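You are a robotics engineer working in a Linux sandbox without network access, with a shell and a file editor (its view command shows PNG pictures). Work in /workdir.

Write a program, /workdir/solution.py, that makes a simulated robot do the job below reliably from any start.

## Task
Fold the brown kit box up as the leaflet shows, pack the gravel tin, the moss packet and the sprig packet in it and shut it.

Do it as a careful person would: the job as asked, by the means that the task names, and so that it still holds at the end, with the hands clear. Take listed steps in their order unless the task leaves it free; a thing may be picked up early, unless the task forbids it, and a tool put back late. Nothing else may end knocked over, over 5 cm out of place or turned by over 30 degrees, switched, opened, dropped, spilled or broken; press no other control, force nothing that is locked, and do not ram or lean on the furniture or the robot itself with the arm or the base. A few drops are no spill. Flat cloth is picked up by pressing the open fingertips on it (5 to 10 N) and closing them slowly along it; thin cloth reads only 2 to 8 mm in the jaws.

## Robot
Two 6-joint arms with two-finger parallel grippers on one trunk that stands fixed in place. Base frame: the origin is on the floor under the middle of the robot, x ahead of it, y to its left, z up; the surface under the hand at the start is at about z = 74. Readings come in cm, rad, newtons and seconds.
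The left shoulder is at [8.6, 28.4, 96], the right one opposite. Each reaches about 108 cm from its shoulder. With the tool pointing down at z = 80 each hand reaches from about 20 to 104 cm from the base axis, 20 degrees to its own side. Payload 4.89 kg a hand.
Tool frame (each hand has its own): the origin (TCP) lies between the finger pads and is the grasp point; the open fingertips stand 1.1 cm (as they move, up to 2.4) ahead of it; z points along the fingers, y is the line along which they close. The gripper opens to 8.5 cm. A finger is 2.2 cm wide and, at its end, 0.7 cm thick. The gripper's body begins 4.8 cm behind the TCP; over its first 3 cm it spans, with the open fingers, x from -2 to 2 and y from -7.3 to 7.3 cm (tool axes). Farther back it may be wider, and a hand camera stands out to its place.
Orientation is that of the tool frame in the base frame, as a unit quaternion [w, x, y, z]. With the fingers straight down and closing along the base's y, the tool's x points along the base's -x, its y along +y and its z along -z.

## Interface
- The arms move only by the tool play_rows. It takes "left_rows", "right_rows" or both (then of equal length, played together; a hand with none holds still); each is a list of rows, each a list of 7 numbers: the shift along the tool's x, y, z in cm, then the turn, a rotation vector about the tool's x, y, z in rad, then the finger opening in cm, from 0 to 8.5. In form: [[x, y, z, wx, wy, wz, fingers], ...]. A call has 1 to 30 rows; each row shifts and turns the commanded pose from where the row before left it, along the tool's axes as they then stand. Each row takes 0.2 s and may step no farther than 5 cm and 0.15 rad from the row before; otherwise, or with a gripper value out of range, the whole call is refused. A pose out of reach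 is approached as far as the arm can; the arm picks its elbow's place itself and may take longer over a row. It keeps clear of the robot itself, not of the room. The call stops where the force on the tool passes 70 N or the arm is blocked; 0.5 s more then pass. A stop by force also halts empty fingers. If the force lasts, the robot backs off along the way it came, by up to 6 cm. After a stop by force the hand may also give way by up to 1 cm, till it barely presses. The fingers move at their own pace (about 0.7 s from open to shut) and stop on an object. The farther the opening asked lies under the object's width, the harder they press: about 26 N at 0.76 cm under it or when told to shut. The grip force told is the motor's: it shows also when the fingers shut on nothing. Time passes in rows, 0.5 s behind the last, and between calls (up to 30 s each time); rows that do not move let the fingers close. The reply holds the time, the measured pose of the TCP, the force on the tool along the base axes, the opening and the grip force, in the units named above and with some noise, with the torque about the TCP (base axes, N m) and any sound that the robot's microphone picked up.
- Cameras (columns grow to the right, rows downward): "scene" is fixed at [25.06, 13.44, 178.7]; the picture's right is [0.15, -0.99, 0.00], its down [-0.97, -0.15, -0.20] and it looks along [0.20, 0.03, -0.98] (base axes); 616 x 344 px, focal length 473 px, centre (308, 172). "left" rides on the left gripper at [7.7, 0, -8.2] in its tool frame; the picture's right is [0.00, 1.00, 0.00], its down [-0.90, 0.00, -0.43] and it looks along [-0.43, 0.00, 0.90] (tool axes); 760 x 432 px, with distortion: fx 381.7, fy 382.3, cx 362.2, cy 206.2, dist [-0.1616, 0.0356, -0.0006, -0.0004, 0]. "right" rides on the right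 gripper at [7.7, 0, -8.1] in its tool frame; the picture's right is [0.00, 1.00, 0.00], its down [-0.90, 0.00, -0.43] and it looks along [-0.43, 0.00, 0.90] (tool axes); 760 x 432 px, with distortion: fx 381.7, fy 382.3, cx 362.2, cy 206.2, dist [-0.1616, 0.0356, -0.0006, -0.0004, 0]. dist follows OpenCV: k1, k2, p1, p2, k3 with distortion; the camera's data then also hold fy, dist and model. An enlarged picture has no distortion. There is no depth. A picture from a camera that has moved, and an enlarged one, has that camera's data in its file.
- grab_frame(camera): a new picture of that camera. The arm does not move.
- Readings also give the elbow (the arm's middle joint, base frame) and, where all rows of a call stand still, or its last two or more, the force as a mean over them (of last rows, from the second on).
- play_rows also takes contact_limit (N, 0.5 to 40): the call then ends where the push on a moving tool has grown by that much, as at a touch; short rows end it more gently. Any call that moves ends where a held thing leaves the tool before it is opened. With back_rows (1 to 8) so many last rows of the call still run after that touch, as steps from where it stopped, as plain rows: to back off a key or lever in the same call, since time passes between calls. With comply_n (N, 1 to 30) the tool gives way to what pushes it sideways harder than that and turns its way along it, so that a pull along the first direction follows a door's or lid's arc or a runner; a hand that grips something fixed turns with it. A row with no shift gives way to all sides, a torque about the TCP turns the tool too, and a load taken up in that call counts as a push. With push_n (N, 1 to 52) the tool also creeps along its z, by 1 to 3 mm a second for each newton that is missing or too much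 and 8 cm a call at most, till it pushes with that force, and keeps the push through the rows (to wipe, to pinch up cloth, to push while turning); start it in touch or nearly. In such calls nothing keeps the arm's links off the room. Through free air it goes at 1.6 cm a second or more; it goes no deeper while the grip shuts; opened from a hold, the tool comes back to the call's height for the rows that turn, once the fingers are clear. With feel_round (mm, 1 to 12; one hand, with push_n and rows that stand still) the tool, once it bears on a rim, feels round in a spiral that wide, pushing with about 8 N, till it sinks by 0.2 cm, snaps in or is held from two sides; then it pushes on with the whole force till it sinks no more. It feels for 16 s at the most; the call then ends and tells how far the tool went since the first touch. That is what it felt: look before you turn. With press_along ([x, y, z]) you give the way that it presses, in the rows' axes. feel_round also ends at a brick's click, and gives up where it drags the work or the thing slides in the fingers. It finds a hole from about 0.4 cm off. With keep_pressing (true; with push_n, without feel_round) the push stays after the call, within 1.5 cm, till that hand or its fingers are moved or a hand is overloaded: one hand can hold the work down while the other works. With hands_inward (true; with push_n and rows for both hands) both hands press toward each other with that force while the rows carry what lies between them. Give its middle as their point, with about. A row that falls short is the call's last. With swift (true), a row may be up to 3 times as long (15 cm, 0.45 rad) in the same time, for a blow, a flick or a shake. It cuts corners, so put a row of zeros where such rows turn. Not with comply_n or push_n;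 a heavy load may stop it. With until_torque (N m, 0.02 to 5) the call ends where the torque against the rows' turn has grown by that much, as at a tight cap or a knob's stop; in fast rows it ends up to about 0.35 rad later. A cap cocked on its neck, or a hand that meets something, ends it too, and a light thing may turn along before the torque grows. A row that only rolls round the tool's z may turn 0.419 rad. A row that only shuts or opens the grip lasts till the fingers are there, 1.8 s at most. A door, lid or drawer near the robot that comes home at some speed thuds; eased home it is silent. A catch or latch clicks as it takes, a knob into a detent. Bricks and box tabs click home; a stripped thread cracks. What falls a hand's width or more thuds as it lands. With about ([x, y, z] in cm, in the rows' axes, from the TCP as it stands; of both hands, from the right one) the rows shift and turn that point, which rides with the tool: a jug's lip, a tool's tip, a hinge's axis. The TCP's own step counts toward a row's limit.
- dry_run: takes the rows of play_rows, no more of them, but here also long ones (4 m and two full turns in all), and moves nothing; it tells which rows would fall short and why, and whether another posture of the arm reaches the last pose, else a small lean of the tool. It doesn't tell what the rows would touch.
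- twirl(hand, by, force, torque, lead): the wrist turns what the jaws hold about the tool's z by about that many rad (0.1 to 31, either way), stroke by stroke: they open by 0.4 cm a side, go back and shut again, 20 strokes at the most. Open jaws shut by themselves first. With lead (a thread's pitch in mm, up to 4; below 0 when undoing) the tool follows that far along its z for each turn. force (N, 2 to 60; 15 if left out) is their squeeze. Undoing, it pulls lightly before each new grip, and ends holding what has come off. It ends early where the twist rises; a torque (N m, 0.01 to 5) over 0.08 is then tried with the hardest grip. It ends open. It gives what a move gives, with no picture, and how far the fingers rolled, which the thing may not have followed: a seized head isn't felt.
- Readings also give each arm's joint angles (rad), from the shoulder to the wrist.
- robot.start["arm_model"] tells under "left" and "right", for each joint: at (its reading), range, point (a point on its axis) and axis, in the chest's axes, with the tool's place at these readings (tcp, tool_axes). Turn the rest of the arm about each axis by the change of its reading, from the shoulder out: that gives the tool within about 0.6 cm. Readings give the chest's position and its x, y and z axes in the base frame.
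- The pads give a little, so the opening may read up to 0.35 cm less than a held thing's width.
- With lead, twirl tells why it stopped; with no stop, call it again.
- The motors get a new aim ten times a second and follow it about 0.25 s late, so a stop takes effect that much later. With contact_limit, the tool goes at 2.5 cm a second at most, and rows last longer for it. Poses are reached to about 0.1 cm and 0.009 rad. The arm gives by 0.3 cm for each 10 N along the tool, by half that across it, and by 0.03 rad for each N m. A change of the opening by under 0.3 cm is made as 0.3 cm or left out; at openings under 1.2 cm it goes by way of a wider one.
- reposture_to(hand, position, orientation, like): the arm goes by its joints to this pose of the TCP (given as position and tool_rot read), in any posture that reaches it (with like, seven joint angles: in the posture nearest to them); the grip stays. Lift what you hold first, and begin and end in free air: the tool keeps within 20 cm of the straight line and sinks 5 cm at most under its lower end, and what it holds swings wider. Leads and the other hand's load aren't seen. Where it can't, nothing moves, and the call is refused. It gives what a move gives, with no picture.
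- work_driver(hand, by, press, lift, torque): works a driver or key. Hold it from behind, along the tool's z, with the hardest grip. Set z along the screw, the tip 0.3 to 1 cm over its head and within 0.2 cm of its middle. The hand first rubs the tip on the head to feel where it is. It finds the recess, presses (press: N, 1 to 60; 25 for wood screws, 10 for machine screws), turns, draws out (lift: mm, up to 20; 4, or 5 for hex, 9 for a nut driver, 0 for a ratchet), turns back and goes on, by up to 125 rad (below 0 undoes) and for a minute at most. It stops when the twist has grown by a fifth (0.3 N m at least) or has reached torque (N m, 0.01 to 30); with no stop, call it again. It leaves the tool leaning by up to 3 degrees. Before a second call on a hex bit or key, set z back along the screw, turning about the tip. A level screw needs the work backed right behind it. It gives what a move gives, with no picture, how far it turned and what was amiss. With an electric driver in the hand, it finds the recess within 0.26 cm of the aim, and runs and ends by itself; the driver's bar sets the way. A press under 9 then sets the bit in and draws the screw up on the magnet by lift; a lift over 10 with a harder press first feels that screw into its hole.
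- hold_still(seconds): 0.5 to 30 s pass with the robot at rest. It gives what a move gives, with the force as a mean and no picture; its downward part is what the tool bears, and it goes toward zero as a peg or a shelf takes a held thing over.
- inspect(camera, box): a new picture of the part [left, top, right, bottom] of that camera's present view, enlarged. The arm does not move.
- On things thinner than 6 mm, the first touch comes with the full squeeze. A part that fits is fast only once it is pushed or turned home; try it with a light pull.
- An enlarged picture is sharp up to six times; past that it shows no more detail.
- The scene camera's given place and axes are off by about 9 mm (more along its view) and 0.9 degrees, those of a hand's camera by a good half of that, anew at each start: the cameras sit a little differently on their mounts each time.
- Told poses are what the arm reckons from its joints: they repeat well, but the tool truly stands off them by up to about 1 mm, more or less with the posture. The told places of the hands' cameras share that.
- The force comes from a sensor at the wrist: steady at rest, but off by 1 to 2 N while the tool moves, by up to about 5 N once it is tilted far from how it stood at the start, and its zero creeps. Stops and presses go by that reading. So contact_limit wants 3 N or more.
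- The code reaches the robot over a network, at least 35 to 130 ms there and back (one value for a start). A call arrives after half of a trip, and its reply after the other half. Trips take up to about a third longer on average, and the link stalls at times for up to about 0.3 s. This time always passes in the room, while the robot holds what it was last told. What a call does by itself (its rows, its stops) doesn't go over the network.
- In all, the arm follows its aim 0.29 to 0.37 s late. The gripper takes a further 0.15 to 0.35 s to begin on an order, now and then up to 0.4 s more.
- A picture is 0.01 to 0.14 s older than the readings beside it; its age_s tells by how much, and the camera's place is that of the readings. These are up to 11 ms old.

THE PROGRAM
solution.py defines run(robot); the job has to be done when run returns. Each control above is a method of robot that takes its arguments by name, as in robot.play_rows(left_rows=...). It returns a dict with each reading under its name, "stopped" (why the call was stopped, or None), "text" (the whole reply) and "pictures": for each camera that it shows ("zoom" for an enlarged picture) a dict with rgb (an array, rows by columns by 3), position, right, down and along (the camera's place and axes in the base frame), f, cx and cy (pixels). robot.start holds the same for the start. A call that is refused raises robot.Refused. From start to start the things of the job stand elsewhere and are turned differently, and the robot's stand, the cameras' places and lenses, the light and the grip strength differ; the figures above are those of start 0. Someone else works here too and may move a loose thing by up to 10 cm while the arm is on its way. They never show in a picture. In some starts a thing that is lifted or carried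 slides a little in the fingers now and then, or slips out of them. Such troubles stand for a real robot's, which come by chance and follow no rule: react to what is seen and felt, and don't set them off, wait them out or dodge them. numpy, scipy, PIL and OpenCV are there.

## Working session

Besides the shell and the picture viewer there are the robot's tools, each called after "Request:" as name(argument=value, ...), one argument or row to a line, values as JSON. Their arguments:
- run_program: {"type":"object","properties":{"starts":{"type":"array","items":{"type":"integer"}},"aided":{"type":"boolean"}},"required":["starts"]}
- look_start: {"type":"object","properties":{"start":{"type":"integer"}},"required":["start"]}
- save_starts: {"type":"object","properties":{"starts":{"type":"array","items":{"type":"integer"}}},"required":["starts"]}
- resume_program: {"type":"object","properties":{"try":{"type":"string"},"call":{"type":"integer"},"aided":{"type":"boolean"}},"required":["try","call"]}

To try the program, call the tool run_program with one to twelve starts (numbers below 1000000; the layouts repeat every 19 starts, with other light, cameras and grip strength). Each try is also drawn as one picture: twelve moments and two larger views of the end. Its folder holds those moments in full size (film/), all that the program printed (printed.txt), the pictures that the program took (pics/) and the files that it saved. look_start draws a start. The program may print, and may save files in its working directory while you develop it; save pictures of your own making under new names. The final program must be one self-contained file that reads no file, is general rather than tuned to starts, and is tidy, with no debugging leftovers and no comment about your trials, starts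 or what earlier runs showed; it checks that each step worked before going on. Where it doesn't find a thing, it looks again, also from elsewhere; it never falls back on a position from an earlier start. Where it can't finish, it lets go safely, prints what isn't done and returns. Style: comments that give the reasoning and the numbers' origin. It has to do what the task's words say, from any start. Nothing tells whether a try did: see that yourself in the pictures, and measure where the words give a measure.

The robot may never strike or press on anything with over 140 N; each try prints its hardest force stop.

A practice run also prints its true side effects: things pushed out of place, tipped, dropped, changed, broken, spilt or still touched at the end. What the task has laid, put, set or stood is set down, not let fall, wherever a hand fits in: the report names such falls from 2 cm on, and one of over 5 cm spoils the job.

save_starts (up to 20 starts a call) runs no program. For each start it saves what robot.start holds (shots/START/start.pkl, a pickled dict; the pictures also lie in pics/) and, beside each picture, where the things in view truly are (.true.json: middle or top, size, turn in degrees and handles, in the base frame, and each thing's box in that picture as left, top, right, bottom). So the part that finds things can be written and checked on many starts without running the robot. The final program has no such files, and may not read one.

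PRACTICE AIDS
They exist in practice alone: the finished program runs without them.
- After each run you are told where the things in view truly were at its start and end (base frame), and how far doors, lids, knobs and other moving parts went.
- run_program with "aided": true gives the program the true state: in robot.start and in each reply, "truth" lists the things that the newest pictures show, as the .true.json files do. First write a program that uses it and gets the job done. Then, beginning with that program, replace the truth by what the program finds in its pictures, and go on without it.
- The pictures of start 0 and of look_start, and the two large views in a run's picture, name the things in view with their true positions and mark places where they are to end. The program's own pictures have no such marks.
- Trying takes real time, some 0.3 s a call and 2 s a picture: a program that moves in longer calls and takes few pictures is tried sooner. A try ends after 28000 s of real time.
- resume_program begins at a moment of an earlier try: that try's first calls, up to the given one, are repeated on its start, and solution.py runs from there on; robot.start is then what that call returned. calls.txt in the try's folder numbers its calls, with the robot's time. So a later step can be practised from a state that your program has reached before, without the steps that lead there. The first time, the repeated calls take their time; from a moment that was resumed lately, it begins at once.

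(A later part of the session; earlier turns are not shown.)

```bash
cd /workdir; cat src/c_shapes.py src/d_eyes.py src/e_scene.py
```

```text
# ---------------------------------------------------------------- shapes

# Measures of the kit's blank, in the box frame. The hinges lie in the middle of the card.
CARD = 0.3
HALF_X, HALF_Y = 9.15, 9.65  # the floor
WALL = 5.3
EAR_HINGE = 9.35
FRONT_END = -20.9  # the tips of the inner wall's tabs
LID_HINGE, FLAP_HINGE, FLAP_END = 14.95, 33.25, 37.7
WING_HINGE, WING_END = 8.67, 13.25
RIM = WALL + CARD  # the walls' tops over the table
SIDES = {"far": 1, "near": -1}
ENDS = {"front": -1, "back": 1}

Panel = namedtuple("Panel", "parent hinge outward outline")


def mirrored(*half):
    return [(sign * x, y) for x, y in half for sign in (1, -1)]


def list_panels():
    """The panels, each after the one it hangs on; all outlines are convex."""
    panels = {
        "floor": Panel(None, (0, 0), Y, mirrored((HALF_X, -HALF_Y), (HALF_X, HALF_Y))),
        "front wall": Panel("floor", (0, -HALF_Y), -Y, mirrored((9.15, -HALF_Y), (9.15, -14.96))),
        "wall top": Panel("front wall", (0, -14.96), -Y, mirrored((8.9, -14.96), (8.9, -15.63))),
        "inner wall": Panel("wall top", (0, -15.63), -Y, mirrored((8.9, -15.63), (8.6, -20.6))),
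        "back wall": Panel("floor", (0, HALF_Y), Y, mirrored((9.15, HALF_Y), (9.15, LID_HINGE))),
        "lid": Panel("back wall", (0, LID_HINGE), Y,
                     mirrored((WING_HINGE, LID_HINGE), (WING_HINGE, FLAP_HINGE))),
        "flap": Panel("lid", (0, FLAP_HINGE), Y, mirrored((8.2, FLAP_HINGE), (7.2, FLAP_END))),
    }
    top = HALF_X + WALL
    wing = [(WING_HINGE, 15.6), (10.3, 16.15), (11.5, 17.35), (12.5, 18.9), (WING_END, 20.7),
            (WING_END, 30.95), (WING_HINGE, 32.8)]
    ear = [(9.4, EAR_HINGE), (14.3, EAR_HINGE), (14.3, 13.4), (13.3, 15.25), (9.4, 15.25)]
    for side, sx in SIDES.items():
        panels[f"{side} side"] = Panel("floor", (sx * HALF_X, 0), sx * X, [
            (sx * x, sy * EAR_HINGE) for x in (HALF_X, top) for sy in (1, -1)])
        for end, sy in ENDS.items():
            panels[f"{side} {end} ear"] = Panel(f"{side} side", (0, sy * EAR_HINGE), sy * Y,
                                                [(sx * x, sy * y) for x, y in ear])
        panels[f"{side} tab"] = Panel("inner wall", (0, -20.6), -Y, [
            (sx * x, y) for x in (3.4, 6.8) for y in (-20.6, FRONT_END)])
        panels[f"{side} wing"] = Panel("lid", (sx * WING_HINGE, 0), sx * X,
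                                       [(sx * x, y) for x, y in wing])
    return panels


PANELS = list_panels()


def prism(outline, height):
    return np.array([(x, y, z) for z in (0, height) for x, y in outline], float)


def box_solids(folds):
    """The corners of every panel in the box frame, with the creases bent by `folds`."""
    placed, solids = {None: (np.eye(3), np.zeros(3))}, []
    for name, panel in PANELS.items():
        rotation, offset = placed[panel.parent]
        if folds.get(name):
            hinge = vec(*panel.hinge, CARD / 2)
            bend = turn(np.cross(panel.outward, Z), folds[name])
            rotation, offset = rotation @ bend, offset + rotation @ (hinge - bend @ hinge)
        placed[name] = rotation, offset
        solids.append(prism(panel.outline, CARD) @ rotation.T + offset)
    return solids


# The things to pack: length along their own x, width, and where they go in the box.
Item = namedtuple("Item", "length width spot")
ITEM_HEIGHT = 2.0
ITEMS = {
    "moss packet": Item(7.5, 4.5, (-3.2, -2.8)),
    "sprig packet": Item(8.5, 4.0, (0.0, 4.0)),
    "gravel tin": Item(5.3, 5.3, (4.4, -2.8)),
}


def item_solid(name):
    length, width, _ = ITEMS[name]
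    if length == width:
        outline = [(width / 2 * cos(a), width / 2 * sin(a)) for a in range(0, 360, 20)]
    else:
        outline = mirrored((length / 2, -width / 2), (length / 2, width / 2))
    return prism(outline, ITEM_HEIGHT)


# ---------------------------------------------------------------- eyes

class View:
    """One picture of a hand's camera, freed of distortion and sorted into colours.

    Colours are told apart by log(R/G) and log(B/G), which shade leaves alone, and are taken
    relative to the teal table top, which cancels the camera's colour cast.
    """

    SIZE = (960, 560)  # holds the whole picture once its barrel distortion is undone
    CARD_EDGE = 0.28  # half the way from the table's colour to the card's

    def __init__(self, picture, hand, mounts):
        self.hand, self.mounts = hand, mounts
        self.told_position = vec(*picture["position"])
        self.told_axes = np.column_stack([picture[key] for key in ("right", "down", "along")])
        self.focal, self.centre = picture["f"], np.array(self.SIZE) / 2
        lens = vec([picture["f"], 0, picture["cx"]],
                   [0, picture.get("fy", picture["f"]), picture["cy"]], [0, 0, 1])
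        pinhole = vec([self.focal, 0, self.centre[0]], [0, self.focal, self.centre[1]], [0, 0, 1])
        maps = cv2.initUndistortRectifyMap(lens, vec(*picture.get("dist", [0] * 5)), None,
                                           pinhole, self.SIZE, cv2.CV_32FC1)
        smooth = cv2.GaussianBlur(np.asarray(picture["rgb"], np.float32), (0, 0), 0.9)
        red, green, blue = np.moveaxis(cv2.remap(smooth, *maps, cv2.INTER_LINEAR) + 4, 2, 0)
        u, v = np.log(red / green), np.log(blue / green)
        lit = green > 28
        table = lit & (u < -0.17) & (np.abs(v + 0.06) < 0.2)
        table_u, table_v, table_green = ([np.median(part[table]) for part in (u, v, green)]
                                         if table.sum() > 2000 else (-0.35, -0.06, 150))
        u, v = u - table_u, v - table_v
        self.off_table = np.hypot(u, v).astype(np.float32)
        # Typical (u, v): card (0.53, -0.25), moss (0.1, -0.8) and (0.2, -0.4) in glare,
        # sprigs (0.56, 0.27), the tin's white lid (0.38, -0.05).
        self.colour = {
            "table": lit & (self.off_table < 0.2),
            "card": lit & (u > 0.36) & (u < 0.8) & (v < -0.15) & (v > -0.55),
            "moss packet": lit & (u < 0.3) & (v < -0.25),
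            "sprig packet": lit & (u > 0.36) & (v > 0.14) & (green > 0.35 * table_green),
            "gravel tin": (np.abs(u - 0.37) < 0.13) & (np.abs(v + 0.02) < 0.12)
                          & (green > 0.7 * table_green),
        }

    def camera(self):
        """Where the camera truly is: its told pose, put right by the error of its mount."""
        mount = self.mounts[self.hand]
        return (self.told_position + self.told_axes @ mount[:3],
                self.told_axes @ turn(mount[3:], 1))

    def project(self, points):
        """Pixels of points in the base frame; NaN for those beside or behind the camera."""
        position, axes = self.camera()
        local = (points - position) @ axes
        depth = np.where(local[..., 2:] > 1, local[..., 2:], np.nan)
        return self.centre + self.focal * local[..., :2] / depth

    def on_level(self, pixels, height):
        position, axes = self.camera()
        rays = np.insert((pixels - self.centre) / self.focal, 2, 1, axis=-1) @ axes.T
        return position + rays * (height - position[2]) / rays[..., 2:]

    @staticmethod
    def sample(image, pixels):
        pixels = np.nan_to_num(pixels, nan=-9).astype(np.float32)
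        return cv2.remap(image.astype(np.float32), pixels, None, cv2.INTER_LINEAR)

    def hulls(self, solids):
        """All corners' pixels, and for each solid the indices of those round its outline."""
        pixels = self.project(np.concatenate(solids))
        hulls, first = [], 0
        for solid in solids:
            own = pixels[first:first + len(solid)].astype(np.float32)
            if not np.isnan(own).any():
                hulls.append(first + cv2.convexHull(own, returnPoints=False).ravel())
            first += len(solid)
        return pixels, hulls

    def cover(self, solids):
        pixels, hulls = self.hulls(solids)
        mask = np.zeros(self.SIZE[::-1], np.uint8)
        for hull in hulls:
            cv2.fillConvexPoly(mask, np.int32(16 * pixels[hull]), 1, shift=4)
        return mask

    def count(self, cover, colour):
        return cv2.countNonZero(cover & self.colour[colour].view(np.uint8))

    def card_edges(self, solids, reach):
        """Pair the model's outline with the card's edge against the table, `reach` px around.

        Gives the two corners of each piece of outline and the edge's pixel. An edge against
        anything else, such as a finger or the floor, is left out.
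        """
        pixels, hulls = self.hulls(solids)
        pieces = [(a, b, part) for hull in hulls for a, b in zip(hull, np.roll(hull, -1))
                  for length in [min(np.linalg.norm(pixels[b] - pixels[a]), 2000)]
                  for part in np.arange(3, length - 2, 6) / length]
        if not pieces:
            return np.zeros(0, int), np.zeros(0, int), np.zeros((0, 2))
        a, b, part = map(np.array, zip(*pieces))
        along = pixels[b] - pixels[a]
        points = pixels[a] + part[:, None] * along
        outward = along[:, ::-1] * (1, -1) / np.linalg.norm(along, axis=1, keepdims=True)

        def across(image, offsets):
            return self.sample(image, points[:, None] + offsets[:, None] * outward[:, None])

        offsets = np.arange(-reach, reach + 1.0)
        level = across(self.off_table, offsets) - self.CARD_EDGE
        crossing = ((level[:, :-1] > 0) & (level[:, 1:] <= 0)
                    & (across(self.colour["card"], offsets[:-1] - 2.5) > 0.5)
                    & (across(self.colour["table"], offsets[1:] + 2.5) > 0.5))
        nearest = np.where(crossing, np.abs(offsets[:-1] + 0.5), np.inf).argmin(axis=1)
        in_the_open = across(self.cover(solids), vec(2, 5)).max(axis=1) < 0.5
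        found = np.flatnonzero(crossing.any(axis=1) & in_the_open)
        inner, outer = level[found, nearest[found]], level[found, nearest[found] + 1]
        offset = offsets[nearest[found]] + inner / (inner - outer)
        return a[found], b[found], points[found] + offset[:, None] * outward[found]

    def misses(self, solids, edges):
        """How many pixels each edge lies outside its piece of the outline."""
        a, b, seen = edges
        pixels = self.project(np.concatenate(solids))
        along, to_edge = pixels[b] - pixels[a], seen - pixels[a]
        return np.nan_to_num((to_edge[:, 0] * along[:, 1] - to_edge[:, 1] * along[:, 0])
                             / np.linalg.norm(along, axis=1))

    def patches(self, colour, height, least, most):
        """The middles of the patches of a colour that cover `least` to `most` cm2."""
        mask = cv2.morphologyEx(self.colour[colour].view(np.uint8), cv2.MORPH_CLOSE,
                                np.ones((5, 5)))
        for contour in cv2.findContours(mask, cv2.RETR_LIST, cv2.CHAIN_APPROX_SIMPLE)[0]:
            outline = self.on_level(contour[:, 0].astype(float), height)[:, :2]
            moments = cv2.moments(outline.astype(np.float32))
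            if least < moments["m00"] < most:
                yield moments["m10"] / moments["m00"], moments["m01"] / moments["m00"]


def climb(score, guess, strides, halvings=4):
    """Step each value up and down while `score` grows, then halve the strides."""
    best, top = vec(*guess), score(guess)
    for halving in range(halvings):
        steps = [sign * step / 2**halving for step in np.diag(strides) if step.any()
                 for sign in (1, -1)]
        for _ in range(12):
            before = top
            for step in steps:
                value = score(best + step)
                if value > top:
                    best, top = best + step, value
            if top == before:
                break
    return best, top


def overlap(views, solids, colour):
    """Pixels of the right colour inside the model's outline, less those of its background."""
    total = 0
    for view in views:
        cover = view.cover(solids)
        total += view.count(cover, colour) - view.count(cover, "table")
        if colour != "card":
            total -= view.count(cover, "card")
    return total


def fit_edges(views, solids_of, guess, spread, reaches=(12, 6, 3, 3)):
    """Least squares of the outline's misses, with `spread` as the guess's uncertainty.

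    Gives the values, their standard errors and each view's misses.
    """
    values = guess
    for reach in reaches:
        solids = solids_of(values)
        edges = [view.card_edges(solids, reach) for view in views]

        def misses(values):
            solids = solids_of(values)
            return [view.misses(solids, found) for view, found in zip(views, edges)]

        fit = least_squares(lambda values: np.concatenate([*misses(values),
                                                           (values - guess) / spread]),
                            values, x_scale=spread, loss="cauchy", f_scale=reach / 3, max_nfev=12)
        values = fit.x
    errors = np.sqrt(np.diag(np.linalg.pinv(fit.jac.T @ fit.jac + np.diag(0.1 / spread**2))))
    return values, errors, misses(values)


class Scene:
    """What is known of the table: the box's pose and creases, the items, the room there is."""

    def __init__(self):
        self.mounts = {hand: np.zeros(6) for hand in HANDS}  # shift in cm, turn in degrees
        self.table_z = 74.0  # as the robot's data sheet has it, until a finger has felt it
        self.box = None
        self.folds = {}
        self.items = {}
        self.near_edge = self.far_limit = None

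    def solids(self, values, creases=()):
        """The box at the pose values[:3], with the rest as the angles of `creases`."""
        frame = Frame(*values[:3], self.table_z)
        return [frame.to_base(solid)
                for solid in box_solids({**self.folds, **dict(zip(creases, values[3:]))})]

    def search_box(self, views):
        """Try the box at every heading on each large patch of card."""
        def score(values):
            return overlap(views, self.solids(values), "card")

        middle = np.concatenate(box_solids(self.folds))[:, 1].mean()
        starts = [(x + middle * sin(yaw), y - middle * cos(yaw), yaw) for view in views
                  for x, y in view.patches("card", self.table_z, 150, 3000)
                  for yaw in range(-180, 180, 30)]
        if self.box is not None:
            starts.append((self.box.x, self.box.y, self.box.yaw))
        if not starts:
            raise Trouble("no brown card in sight")
        starts.sort(key=score, reverse=True)
        best, _ = max((climb(score, start, (4, 4, 8)) for start in starts[:6]),
                      key=lambda found: found[1])
        self.box = Frame(*best, self.table_z)

    def fit_box(self, views, creases=()):
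        """Measure the box's pose, and the angles of `creases`; gives how far it has moved."""
        def solids_of(values):
            return self.solids(values, creases)

        expected = vec(self.box.x, self.box.y, self.box.yaw,
                       *(self.folds.get(name, 0) for name in creases))

        def score(values):
            # A panel hidden within the outline stays at the angle that is expected of it.
            return (overlap(views, solids_of(values), "card")
                    - 2 * np.abs(values - expected)[3:].sum())

        guess = expected
        for index in range(3, len(guess)):
            guess = max([guess] + [np.where(np.arange(len(guess)) == index, angle, guess)
                                   for angle in range(0, 121, 15)], key=score)
        guess, _ = climb(score, guess, (2, 2, 4) + (12,) * len(creases), halvings=3)
        values, errors, misses = fit_edges(views, solids_of, guess,
                                           vec(3, 3, 5, *[4] * len(creases)))
        covers = [view.cover(solids_of(values)) for view in views]
        card, table = (sum(view.count(cover, colour) for view, cover in zip(views, covers))
                       for colour in ("card", "table"))
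        close = np.abs(np.concatenate(misses)) < 2
        if close.sum() < 25 or errors[:2].max() > 0.15 or errors[2] > 0.5 or table > 0.06 * card:
            raise Trouble("the box is not seen where and as it should be")
        before, self.box = self.box, Frame(*values[:3], self.table_z)
        self.folds.update(zip(creases, values[3:]))
        return self.box.gap(before)

    def calibrate(self, views):
        """Fit both cameras' mounts, which are told only to about 0.5 cm and 0.5 degrees.

        Only the true mounts let all the views agree on one pose of the blank.
        """
        def solids_of(values):
            self.mounts.update(zip(HANDS, values[3:].reshape(2, 6)))
            return self.solids(values)

        guess = vec(self.box.x, self.box.y, self.box.yaw, *np.zeros(12))
        values, _, misses = fit_edges(views, solids_of, guess, vec(3, 3, 5, *[0.5] * 12),
                                      reaches=(30, 20, 12, 6, 3, 3))
        if any(np.count_nonzero(np.abs(part) < 2) < 15 for part in misses):
            solids_of(guess)
            raise Trouble("the views of the blank disagree")
        self.box = Frame(*values[:3], self.table_z)

    def item_solids(self, name, values, margin=1.0):
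        frame = Frame(*values, self.table_z)
        return [frame.to_base(item_solid(name) * (margin, margin, 1))]

    def find_item(self, views, name):
        """Find an item by its colour and outline; tells whether it is in sight."""
        def score(values):
            return overlap(views, self.item_solids(name, values), name)

        def clearness(values):
            """The share of its colour inside, less that in a ring round it, in the best view."""
            shares = [0]
            for view in views:
                inside = view.cover(self.item_solids(name, values))
                ring = view.cover(self.item_solids(name, values, 1.5)) - inside
                if inside.sum() > 400 and ring.any():
                    shares.append(view.count(inside, name) / inside.sum()
                                  - view.count(ring & 1, name) / (ring & 1).sum())
            return max(shares)

        is_round = ITEMS[name].length == ITEMS[name].width
        starts = [(x, y, yaw) for view in views
                  for x, y in view.patches(name, self.table_z + ITEM_HEIGHT, 8, 80)
                  for yaw in ((0,) if is_round else (0, 45, 90, 135))]
        starts.sort(key=clearness, reverse=True)
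        found = [climb(score, start, (1, 1, 0 if is_round else 16), halvings=5)[0]
                 for start in starts[:3]]
        best = max(found, key=clearness, default=None)
        if best is None or clearness(best) < 0.5:
            return False
        self.items[name] = Frame(best[0], best[1], (best[2] + 90) % 180 - 90, self.table_z)
        return True

    def item_outline(self, name):
        return self.items[name].to_base(item_solid(name))

    def clearance(self, points, name):
        """The least level distance of `points` from the box and the items other than `name`."""
        solids = (self.solids((self.box.x, self.box.y, self.box.yaw))[1:]
                  + [self.item_outline(other) for other in self.items if other != name])
        return min((-cv2.pointPolygonTest(outline, point[:2], True) for solid in solids
                    for outline in [cv2.convexHull(np.float32(solid[:, :2]))]
                    for point in points if point[2] < solid[:, 2].max()), default=np.inf)

    def measure_room(self, views):
        """The table's near edge, and the least x at which something stands behind the blank."""
        xs, ys = np.arange(5, 75, 0.5), np.arange(-20, 62.0)
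        grid = np.stack(np.broadcast_arrays(xs, ys[:, None], self.table_z), axis=-1)
        known = (self.solids((self.box.x, self.box.y, self.box.yaw))
                 + [self.item_outline(name) for name in self.items])
        table = free = False
        for view in views:
            pixels = view.project(grid)
            # The margin takes in the error of the cameras' mounts, about 1 cm on the table.
            things = cv2.dilate(view.cover(known), np.ones((17, 17)))
            table = table | (view.sample(view.colour["table"], pixels) > 0.5)
            free = free | table | (view.sample(things, pixels) > 0.5)
        self.near_edge = np.percentile(xs[table.argmax(axis=1)], 25)
        blocked = cv2.erode(np.uint8(~free), np.ones((3, 3))).astype(bool) & (xs > self.box.x)
        blocked[:, -1] = True
        self.far_limit = xs[blocked.argmax(axis=1)].min() - 0.5
```

```bash
cd /workdir; cat dev/z_debug.py; cat mk.py; cat dev/xp.sh dev/lg.sh; cat dev/replay.py; ls runs | tail -20
```

```text
# ================= development only
import pickle, time as _time
np.set_printoptions(precision=2, suppress=True, linewidth=220)
_PIV={'back wall':(0,9.65),'front wall':(0,-9.65),'left side':(-9.15,0),'right side':(9.15,0)}
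_SH={'left side':'NS','right side':'FS','left front ear':'NFE','right front ear':'FFE','left back ear':'NBE','right back ear':'FBE','front wall':'FW','wall top':'WT','inner wall':'IW','back wall':'BW','lid':'LID','left lid wing':'NW','right lid wing':'FWG','lid flap':'FL'}
_TN={'near side':'left side','far side':'right side','near front ear':'left front ear','far front ear':'right front ear','near back ear':'left back ear','far back ear':'right back ear','near wing':'left lid wing','far wing':'right lid wing','flap':'lid flap'}
class Spy:
    def __init__(s,robot):
        s.r=robot; s.start=robot.start; s.Refused=robot.Refused; s.n=0; s.T={}; s.log=open('log.txt','w'); s.job=None; s.last={}; s.see(robot.start); s.ang={}; s.t=0
    def see(s,r):
        t=r.get('truth')
        if t is None: return
        if isinstance(t,dict): t=t['things']
        s.T={x['name'].replace('brown kit box ',''):x for x in t}; s.last.update(s.T)
    def true_box(s):
        T=s.T
        if 'brown kit box' not in T: return None
        A=[(0,0)];B=[T['brown kit box']['centre'][:2]]
        for n in _PIV:
            if n in T: A.append(_PIV[n]);B.append(T[n]['pivot'][:2])
        A=np.array(A,float);B=np.array(B,float); a=A-A.mean(0); b=B-B.mean(0)
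        ang=np.arctan2((a[:,0]*b[:,1]-a[:,1]*b[:,0]).sum(),(a*b).sum()) if len(A)>2 else np.radians(T['brown kit box']['yaw'])
        R=np.array([[np.cos(ang),-np.sin(ang)],[np.sin(ang),np.cos(ang)]])
        return np.r_[B.mean(0)-R@A.mean(0),np.degrees(ang)]
    def changes(s,full=False):
        o=''
        for k,v in _SH.items():
            if k in s.last:
                a=s.last[k]['now']
                if (full and abs(a)>1) or abs(a-s.ang.get(k,0))>=1: o+=f' {v}={a:.0f}'; s.ang[k]=a
        return o
    def __getattr__(s,name):
        f=getattr(s.r,name)
        def call(**kw):
            r=f(**kw); s.n+=1; s.see(r); s.t=r.get('time_s',s.t)
            if name!='grab_frame' and s.job:
                o=f'{s.n:4d} {s.t:5.0f} {name[:4]}'
                box=s.job.scene.box or Frame(0,0,0,74); old=s.job.arms.reply; s.job.arms.reply=r
                for h in HANDS:
                    if h+'_rows' in kw: o+=f" {h[0]}{box.from_base(s.job.arms.fingertips(h))} w{r[h+'_grip_width']:.2f} F{np.round(np.array(r[h+'_wrist_force'])@box.rotation).astype(int)}"
                s.job.arms.reply=old
                o+=s.changes(); tb=s.true_box()
                if tb is not None:
                    d=tb-(box.x,box.y,box.yaw)
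                    if np.abs(d*(1,1,.3)).max()>0.25: o+=f' off{d}'
                    if s.T['brown kit box']['tilt']: o+=f" tilt{s.T['brown kit box']['tilt']}"
                if r.get('stopped'): o+=' STOP '+(r['stopped'][:70] if 'as was asked' not in r['stopped'] else 'touch')
                o+=''.join(' '+l for l in r['text'].splitlines() if l.startswith('heard'))
                print(o,file=s.log,flush=True)
            return r
        return call
def instrument(job,spy):
    spy.job=job; S=job.scene; k=[0]
    def say(*a):
        print(*a,file=spy.log,flush=True)
    pic=job.arms.picture; recent={}
    def picture(hand):
        p=pic(hand); recent[hand]=p; return p
    job.arms.picture=picture
    vw=job.views
    def views(*hands):
        vs=vw(*hands)
        for v in vs: v.raw=recent[v.hand]
        return vs
    job.views=views
    def wrap(name):
        f=getattr(S,name)
        def g(views,*a,**kw):
            k[0]+=1; st=state(job); err=None
            try: return f(views,*a,**kw)
            except Trouble as e: err=e; raise
            finally:
                if SAVE or err: pickle.dump(dict(fn=name,args=a,state=st,pics=[(v.hand,v.raw) for v in views],truth=dict(spy.last),tb=spy.true_box()),open(f'f{k[0]:03d}_{name}.pkl','wb'))
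                o=f'   #{k[0]} {name}'; tb=spy.true_box(); b=S.box
                if name=='find_item':
                    it=S.items.get(a[0]); t=spy.last.get(a[0]); o+=f' {a[0]} '+(f'{vec(it.x,it.y,it.yaw)}' if it else 'none')
                    if it and t: o+=f" err {vec(it.x-t['centre'][0],it.y-t['centre'][1],(it.yaw-t['yaw']+90)%180-90)}"
                elif name=='measure_room': o+=f' edge {S.near_edge} far {S.far_limit} leaflet {spy.last.get("leaflet",{}).get("centre")} {spy.last.get("leaflet",{}).get("yaw")}'
                elif b:
                    o+=f' {vec(b.x,b.y,b.yaw)} z{S.table_z:.2f}'+(f' err {vec(b.x,b.y,b.yaw)-tb}' if tb is not None else '')
                    for c in (a[0] if a else ()): o+=f" {c}={S.folds.get(c,0):.0f}/{spy.last.get(_TN.get(c,c),{}).get('now')}"
                    if name=='calibrate': o+=f' {S.mounts}'
                say(o,err or '')
        setattr(S,name,g)
    for n in('search_box','fit_box','calibrate','find_item','measure_room'): wrap(n)
    def step(name):
        f=getattr(job,name)
        def g(*a,**kw):
            say(f'== {name} call {spy.n}'+spy.changes(True))
            print(name,spy.n,repr(state(job)),file=open('states.txt','a'))
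            try: return f(*a,**kw)
            except Trouble as e: say('!! trouble in',name,':',e); raise
        g.__name__=name; setattr(job,name,g)
    for n in STEP_NAMES: step(n)
def state(job):
    S=job.scene; fr=lambda b:b and [float(b.x),float(b.y),float(b.yaw),float(b.table_z)]
    return dict(mounts={h:[float(x) for x in m] for h,m in S.mounts.items()},table_z=float(S.table_z),box=fr(S.box),folds={k:float(v) for k,v in S.folds.items()},items={k:fr(v) for k,v in S.items.items()},near_edge=S.near_edge and float(S.near_edge),far_limit=S.far_limit and float(S.far_limit),set_down=sorted(job.set_down),openings={h:float(job.arms.aim[h].opening) for h in HANDS})
def restore(S,st):
    S.mounts.update({h:vec(*m) for h,m in st['mounts'].items()}); S.table_z=st['table_z']; S.box=st['box'] and Frame(*st['box']); S.folds=dict(st['folds']); S.items={k:Frame(*v) for k,v in st['items'].items()}; S.near_edge=st['near_edge']; S.far_limit=st['far_limit']
def run(robot):
    t0=_time.time(); spy=Spy(robot); job=Job(spy); instrument(job,spy)
    names=STEP_NAMES[STEP_NAMES.index(FIRST):STEP_NAMES.index(LAST)+1]
    if STATE:
        restore(job.scene,STATE); job.set_down=set(STATE.get('set_down',()))
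        for h in HANDS: job.arms.aim[h]=job.arms.aim[h]._replace(opening=STATE['openings'][h])
    try:
        if hasattr(job,'work'): job.work([getattr(job,n) for n in names])
        else:
            for n in names: getattr(job,n)()
    except Trouble as e: print('TROUBLE',e)
    print('end',spy.n,'calls',f'{spy.t:.0f} s sim, {_time.time()-t0:.0f} s real',spy.changes(True))
#!/usr/bin/env python3
"""mk.py final | dev [LAST] [RUN START STEP] ; builds solution.py"""
import sys,glob,re,os
src=''.join(open(f).read() for f in sorted(glob.glob('/workdir/src/*.py')))
a=sys.argv[1:]
if a[0]=='dev':
    names=open('/workdir/dev/stepnames.txt').read().split()
    last=a[1] if len(a)>1 and a[1]!='-' else names[-1]; first=names[0]; st=None
    if len(a)>2:
        d=f'/workdir/runs/{int(a[2]):03d}_start{a[3]}'; first=a[4]
        l=[l for l in open(d+'/states.txt') if l.startswith(first+' ')][int(a[5]) if len(a)>5 else 0]
        _,n,st=l.split(' ',2); tot=re.search(r'^end (\d+)',open(d+'/printed.txt').read(),re.M); off=len(open(d+'/calls.txt').readlines())-int(tot.group(1)) if tot else 0; print('resume',os.path.basename(d),'call',int(n)+off,'(offset',off,')')
    src+=open('/workdir/dev/z_debug.py').read()+f'STEP_NAMES={names!r}\nFIRST={first!r}\nLAST={last!r}\nSTATE={st}\nSAVE={os.environ.get("SAVE","1")}\n'
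    if os.path.exists('/workdir/dev/extra.py'): src+=open('/workdir/dev/extra.py').read()
else: src=src.rstrip()+'\n'
open('/workdir/solution.py','w').write(src)
compile(src,'solution.py','exec')
#!/bin/bash
# xp.sh RUN START STEP : builds an experiment from stdin (body of exp(job,A,S,spy)), with the state saved at STEP
{ cat <<'P'
def run(robot):
    spy=Spy(robot); job=Job(spy); instrument(job,spy); restore(job.scene,STATE); A=job.arms; S=job.scene
    def opening(**k):
        for h,w in k.items(): A.aim[h]=A.aim[h]._replace(opening=w)
    def truebox():
        spy.grab_frame(camera='scene'); A.wait(); S.box=Frame(*spy.true_box(),S.table_z)
    try:
P
sed 's/^/        /'
cat <<'P'
    except Trouble as e: print('TROUBLE',e)
    print('end',spy.n,spy.changes(True))
P
} > /workdir/dev/extra.py
cd /workdir; ./mk.py dev - $1 $2 $3 ${4:-0}; rm dev/extra.py
#!/bin/bash
# lg.sh RUN START [pattern]: vision and step lines
for s in ${2//,/ }; do echo "--- $s"; grep -E "${3:-^(==|!!|   #)|STOP [^t]|heard}" /workdir/runs/$(printf %03d $1)_start$s/log.txt | cut -c1-${W:-200}; done
import glob,pickle,sys,time
for f in sorted(glob.glob('/workdir/src/*.py')): exec(open(f).read())
np.set_printoptions(precision=2, suppress=True, linewidth=220)
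exec('def state'+open('/workdir/dev/z_debug.py').read().split('def state')[1].split('def run')[0])
def load(path):
    d=pickle.load(open(path,'rb')); S=Scene(); restore(S,d['state'])
    return d,S,[View(p,h,S.mounts) for h,p in d['pics']]
def find(run,start,k): return glob.glob(f'/workdir/runs/{run:03d}_start{start}/f{k:03d}_*.pkl')[0]
def straight(d,i):
    p=d['pics'][i][1]; K=vec([p['f'],0,p['cx']],[0,p['fy'],p['cy']],[0,0,1]); N=vec([p['f'],0,480],[0,p['f'],280],[0,0,1])
    return cv2.remap(np.ascontiguousarray(p['rgb'][:,:,::-1]),*cv2.initUndistortRectifyMap(K,vec(*p['dist']),None,N,(960,560),cv2.CV_32FC1),cv2.INTER_LINEAR)
def classes(v):
    im=np.zeros((560,960,3),np.uint8)
    for k,c in (('table',(120,110,0)),('card',(60,120,190)),('moss packet',(0,255,0)),('sprig packet',(255,0,255)),('gravel tin',(255,255,255))): im[v.colour[k]]=c
    return im
def draw(im,v,solids,col=(0,0,255)):
    px,hs=v.hulls(solids)
    for h in hs: cv2.polylines(im,[np.int32(px[h]*16)],True,col,1,cv2.LINE_AA,4)
    return im
def sheet(ims,cols=2,sc=1):
    ims=[cv2.resize(i,None,fx=sc,fy=sc,interpolation=cv2.INTER_AREA) for i in ims]
    while len(ims)%cols: ims.append(ims[0]*0)
    cv2.imwrite('/workdir/pics/m.png',np.vstack([np.hstack(ims[i:i+cols]) for i in range(0,len(ims),cols)]))
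056_start14
056_start8
057_start0
058_start14
058_start15
058_start2
058_start6
058_start8
058_start9
059_start0
060_start0
061_start0
062_start0
063_start0
064_start0
065_start0
066_start0
067_start1
067_start15
067_start9
```

```bash
cd /workdir; cat runs/067_start1/printed.txt; grep -n "== pack" runs/067_start1/log.txt; sed -n '/== pack/,$p' runs/067_start1/log.txt | cut -c1-220 | head -70
```

```text
Trouble in pack: right hand out of reach, approached as far as the arm can: row 5 (row 5: joint 3 at its end (1 is at the shoulder); short by 3.2 cm and 0.0 rad)
TROUBLE right hand out of reach, approached as far as the arm can: row 1 (row 1: joint 3 at its end (1 is at the shoulder); short by 1.0 cm and 0.0 rad)
end 216 calls 438 s sim, 321 s real  NS=90 FS=90 NFE=90 FFE=90 NBE=88 FBE=86 FW=90 WT=93 IW=86 BW=33 LID=-1
172:== pack call 175 NS=90 FS=90 NFE=90 FFE=90 NBE=88 FBE=86 FW=90 WT=93 IW=86 BW=33 LID=-1
== pack call 175 NS=90 FS=90 NFE=90 FFE=90 NBE=88 FBE=86 FW=90 WT=93 IW=86 BW=33 LID=-1
 176   376 play l[ 2.01 28.05 27.95] w8.51 F[0 0 1] r[  2.   -16.04  28.02] w8.51 F[ 0  0 -1]
 177   377 hold
   #20 fit_box [43.72 22.79 -1.48] z73.97 err [-0.02 -0.01 -0.06] 
 180   378 play l[ 1.98 33.95 25.02] w8.51 F[0 0 1]
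 181   379 hold
 182   382 play r[ -4.08 -31.47  14.07] w8.51 F[0 0 0]
 183   384 hold
   #21 find_item moss packet [ 38.22  -8.44 -53.  ] err [-0.08  0.06  0.  ] 
   #22 find_item sprig packet [ 56.53 -13.66 -90.  ] err [ 0.03 -0.06  0.  ] 
   #23 find_item gravel tin [66.76 33.59  0.  ] err [39.16 38.99 50.  ] 
 185   386 play r[ -4.64 -31.34   8.  ] w6.99 F[0 0 0]
 186   387 hold
 187   391 play r[ -4.63 -31.3    0.82] w6.99 F[0 0 0]
 188   393 play r[ -4.63 -31.27   0.27] w4.39 F[0 0 0]
 189   394 play r[ -4.65 -31.28   0.77] w4.39 F[ 0  0 -1]
 190   395 play r[ -4.62 -31.35   8.55] w4.39 F[ 0  0 -1]
 191   398 play r[-3.15 -2.72  4.14] w4.39 F[0 0 0]
 192   401 play r[-3.16 -2.73  0.99] w4.39 F[0 0 0]
 193   402 play r[-3.17 -2.73  1.17] w5.47 F[0 0 0]
 194   403 play r[-3.14 -2.72 10.16] w5.47 F[ 0  0 -1]
 195   405 play r[-3.18 -2.72 14.1 ] w8.49 F[ 0  0 -1]
 196   406 hold
   #24 find_item moss packet [40.67 20.2  -1.  ] err [0.07 0.   0.  ] 
   #25 find_item sprig packet [ 56.53 -13.66 -90.  ] err [ 0.03 -0.06  0.  ] 
   #26 find_item gravel tin [66.76 33.59  0.  ] err [39.16 38.99 50.  ] 
 198   409 play r[ 13.72 -36.21  13.94] w8.49 F[ 0  0 -1]
 199   410 hold
   #27 find_item moss packet [40.67 20.2  -1.  ] err [0.07 0.   0.  ] 
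   #28 find_item sprig packet [ 56.51 -13.62 -90.  ] err [ 0.01 -0.02  0.  ] 
   #29 find_item gravel tin [66.76 33.59  0.  ] err [39.16 38.99 50.  ] 
 201   413 play r[ 13.78 -36.07   8.05] w6.49 F[0 0 0]
 202   414 hold
 203   418 play r[ 13.8  -36.07   0.75] w6.49 F[0 0 0]
 204   420 play r[ 13.79 -36.07   0.29] w3.91 F[0 0 0]
 205   421 play r[ 13.8  -36.08   0.8 ] w3.91 F[ 1  0 -1]
 206   422 play r[ 13.75 -35.99   8.46] w3.91 F[ 0  0 -2]
 207   426 play r[-0.05  4.05  3.83] w3.91 F[0 0 0]
 208   429 play r[-0.02  4.03  0.75] w3.91 F[1 0 0]
 209   430 play r[-0.02  4.03  0.9 ] w4.99 F[1 0 0]
 210   432 play r[-0.05  4.02  9.9 ] w4.99 F[ 0  0 -1]
 211   433 play r[-0.08  3.99 13.84] w8.51 F[ 0  0 -1]
 212   434 hold
   #30 find_item moss packet [40.63 20.1  -2.  ] err [ 0.03 -0.1  -1.  ] 
   #31 find_item sprig packet [43.9  26.88 -2.  ] err [ 0.1  -0.02  0.  ] 
   #32 find_item gravel tin [66.76 33.59  0.  ] err [39.16 38.99 50.  ] 
 214   436 play r[15.9   9.06 13.96] w8.51 F[0 0 0]
!! trouble in pack : right hand out of reach, approached as far as the arm can: row 5 (row 5: joint 3 at its end (1 is at the shoulder); short by 3.2 cm and 0.0 rad)
 215   437 play r[15.9   9.07 13.96] w8.51 F[0 0 0]
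 216   438 play r[15.8   8.91 15.66] w8.51 F[0 0 0]
```

```bash
cd /workdir; sed -n '/== roll_front_wall/,$p' runs/067_start15/log.txt | cut -c1-200 | head -60; echo; sed -n '/== roll_front_wall/,/== raise_back/p' runs/067_start9/log.txt | cut -c1-200
```

```text
== roll_front_wall call 150 NS=69 FS=71 NFE=80 FFE=80 NBE=90 FBE=87
 151   317 play l[ 9.95  3.99 11.98] w4.04 F[-1  0  2] r[  0.11 -22.01  18.01] w8.53 F[-1  1  0]
 152   318 hold
   #20 fit_box [55.37 22.55  1.98] z74.00 err [-0.05 -0.07  0.16] 
 154   321 play r[ -0.99 -25.03  12.05] w0.00 F[ 1  0 -1]
 155   322 hold
 156   323 play l[9.91 1.98 8.1 ] w4.04 F[-1  0  2]
 157   326 play l[9.91 2.04 2.38] w4.04 F[-1  0  2]
 158   328 play l[9.17 2.   2.37] w0.28 F[0 0 4] FS=90
 159   330 play l[9.19 2.52 3.54] w0.28 F[-1  0  3] BW=8 tilt9
 160   332 play r[ -1.02 -20.34   0.75] w0.00 F[ 1  0 -1] tilt9
 161   334 play l[9.15 2.13 2.39] w0.28 F[0 1 3] FW=10 WT=5 IW=4 BW=0
 162   336 play l[9.17 2.11 2.35] w0.28 F[-3  0 15]
 163   343 play r[-1.07 -6.89  7.63] w0.00 F[ 0 -5  3] NS=71 NFE=105 FFE=91 FW=91 WT=43 IW=13 off[-0.01  0.25 -0.32]
 164   344 play r[-1.03 -6.24  6.97] w0.00 F[ 0 -5  3] NS=75 NFE=112 FFE=93 WT=57 off[-0.01  0.25 -0.32]
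 165   345 play r[-1.02 -5.75  6.4 ] w0.00 F[-1 -6  6] NS=80 NFE=119 FFE=106 WT=66 off[-0.01  0.29 -0.46]
 166   347 play r[-1.03 -6.56  6.38] w1.40 F[1 2 7] FFE=90 WT=68 off[-0.01  0.29 -0.46]
 167   348 play r[-1.03 -7.26  6.32] w2.84 F[-1  2  6] WT=69 off[-0.01  0.29 -0.46]
 168   349 play r[-1.01 -8.01  6.28] w4.36 F[0 2 4] NS=81 WT=70 IW=11 off[-0.01  0.29 -0.46]
 169   352 play r[-1.03 -7.14  4.66] w5.16 F[-9 16 48] NS=92 NFE=122 WT=82 IW=15
 170   353 play r[-0.98 -7.42  4.14] w5.45 F[-5 14 38] NFE=114 FW=86 WT=61 IW=49
 171   355 play r[-0.97 -8.98  2.41] w4.24 F[ 1 -2 11] NS=89 NFE=89 FFE=89 FW=81 WT=51 IW=76
 172   357 play r[-1.   -9.09  2.24] w3.52 F[ 1 -1  4] NS=84 FW=85 WT=52 IW=61
 173   358 play r[-1.03 -9.11  2.28] w3.52 F[ 0 -1  0]
 174   360 play r[-1.06 -9.17  2.49] w3.52 F[ 0 -2 -2] IW=59
 175   361 play r[-1.1  -9.13  2.83] w3.52 F[-1 -2 -2] NS=83 IW=55
!! trouble in roll_front_wall : the inner wall does not come up to the front wall
 176   362 play r[-1.1  -9.18  2.75] w3.52 F[ 0 -2 -2] WT=51 IW=57 STOP touch
 177   364 play r[-1.01 -9.08  3.31] w5.55 F[0 0 3] NS=82 FW=77 WT=49 IW=52
 178   366 play r[-1.06 -9.07 11.08] w5.16 F[ 0  0 -1] NS=76 NFE=80 FFE=87 FW=51 WT=44 IW=45
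 179   368 play r[-0.98 -9.02 25.84] w5.08 F[0 0 0]
 180   369 play l[9.22 2.13 1.91] w3.00 F[-1  0  2] FS=77 FFE=80
 181   370 play l[9.19 6.12 8.84] w3.00 F[-1  0  2]
 182   372 play l[ 9.16  6.02 25.95] w3.00 F[0 0 1]
== roll_front_wall call 182 NS=76 FS=77 NFE=80 FFE=80 NBE=90 FBE=87 FW=51 WT=44 IW=45
 183   375 play l[ 9.89  4.   11.99] w4.00 F[-1  0  2] r[  0.03 -22.01  17.9 ] w8.53 F[ 0  1 -1]
 184   376 hold
   #21 fit_box [55.37 22.55  1.98] z74.00 err [ 0.01 -0.21  0.46] the box is not seen where and as it should be
!! trouble in roll_front_wall : the box is not seen where and as it should be
 186   378 play r[  0.06 -21.92  17.85] w8.53 F[0 0 0]
 187   379 play r[  0.02 -21.94  25.92] w8.53 F[ 0  0 -2]
 188   380 play r[  0.03 -21.93  26.02] w8.53 F[ 0  0 -1]
 189   381 play l[ 9.9   4.12 12.18] w5.48 F[-1  0  2]
 190   382 play l[ 9.86  8.12 19.06] w5.48 F[-1  0  1]
 191   384 play l[ 9.87  8.11 26.07] w5.48 F[-1  0  1]
== roll_front_wall call 191 NS=76 FS=77 NFE=80 FFE=80 NBE=90 FBE=87 FW=51 WT=44 IW=45
 192   385 play l[ 9.89  4.   12.06] w4.00 F[0 1 2] r[ -0.07 -21.91  18.05] w8.53 F[0 1 0]
 193   386 hold
   #22 fit_box [55.37 22.55  1.98] z74.00 err [ 0.01 -0.21  0.46] the box is not seen where and as it should be
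!! trouble in roll_front_wall : the box is not seen where and as it should be
 195   387 play r[ -0.   -21.92  17.98] w8.53 F[-1  0 -1]
 196   388 play r[  0.04 -21.96  26.01] w8.53 F[ 0  0 -1]
 197   389 play r[  0.02 -21.92  26.01] w8.53 F[ 0  0 -1]
 198   391 play l[ 9.88  4.12 12.26] w5.48 F[-1  0  2]
 199   392 play l[ 9.9   8.13 19.21] w5.48 F[-1  1  2]
 200   393 play l[ 9.9   8.16 25.97] w5.48 F[-1  0  1]

== roll_front_wall call 129 NS=71 FS=71 NFE=80 FFE=81 NBE=89 FBE=87
 130   278 play l[ 9.87  4.11 11.93] w4.04 F[-2  0  0] r[  0.05 -21.99  17.96] w8.52 F[0 0 0]
 131   280 hold
   #18 fit_box [41.14 22.86  2.04] z73.97 err [-0.06 -0.06  0.21] 
 133   283 play r[ -1.01 -25.07  12.04] w0.00 F[1 0 0]
 134   284 hold
 135   286 play l[9.96 1.89 8.05] w4.04 F[-2  0  1]
 136   289 play l[9.94 1.89 2.34] w4.04 F[-2  0  1]
 137   291 play l[9.2  1.94 2.36] w0.28 F[-2  0  2] FS=90
 138   292 play l[9.19 2.45 3.52] w0.28 F[-2  0  2] BW=8 tilt9
 139   295 play r[ -0.92 -20.26   0.82] w0.00 F[ 0 -1  0] tilt9
 140   297 play l[9.19 1.96 2.39] w0.28 F[-1  2  3] FW=11 WT=6 IW=5 BW=0
 141   299 play l[9.19 1.96 2.38] w0.28 F[-5 -1 16]
 142   305 play r[-0.95 -6.89  7.78] w0.00 F[ 1 -5  3] NS=72 NFE=104 FFE=92 FW=91 WT=42 IW=13
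 143   307 play r[-0.95 -6.17  7.03] w0.00 F[ 0 -6  4] NS=76 NFE=111 WT=57
 144   308 play r[-0.91 -5.72  6.37] w0.00 F[ 0 -5  7] NS=81 NFE=117 FFE=102 WT=67
 145   309 play r[-0.93 -6.51  6.39] w1.44 F[0 2 7] FFE=90 WT=68
 146   310 play r[-0.92 -7.17  6.33] w2.88 F[0 1 6] WT=70 IW=12
 147   312 play r[-0.93 -7.96  6.41] w4.40 F[1 1 5] NFE=113 FW=89 WT=72 IW=10
 148   315 play r[-0.95 -8.07  2.09] w4.24 F[0 0 2] NS=88 NFE=89 FW=88 IW=70
 149   316 play r[-0.92 -8.33  1.72] w3.08 F[1 2 2] WT=75 IW=78
 150   317 play r[-0.96 -8.83  1.64] w2.04 F[ 2  4 -1] FW=89 WT=79 IW=87
 151   319 play r[-0.99 -9.17  1.77] w0.92 F[ 1 -3  0] FW=90 WT=70 IW=110
 152   321 play r[-0.96 -9.    2.01] w1.60 F[0 0 0] IW=108
 153   324 play r[-0.92 -9.22  3.52] w0.92 F[1 2 0]
 154   329 play r[-0.76 -9.2   2.41] w0.96 F[-4 -1 40] NS=89 WT=81 IW=100 heard: click, click
 155   330 play r[-0.76 -9.2   2.41] w0.96 F[ 2  0 16]
 156   332 play r[-0.77 -9.22  2.62] w4.04 F[0 0 0] WT=80
 157   334 play r[-0.93 -8.84  6.4 ] w0.00 F[ 0 -1  1]
 158   339 play r[-0.9  -8.73  5.53] w0.00 F[-6 -5 31] WT=90 IW=89
 159   343 hold WT=94 IW=85
 160   344 play r[-1.   -8.9  10.06] w0.00 F[1 0 0]
 161   346 play l[9.21 1.94 1.82] w3.00 F[-1  0  0]
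 162   347 play l[9.17 6.52 9.66] w3.00 F[-1  0  0]
== raise_back_wall call 162 NS=90 FS=90 NFE=90 FFE=90 NBE=89 FBE=87 FW=90 WT=94 IW=85
```

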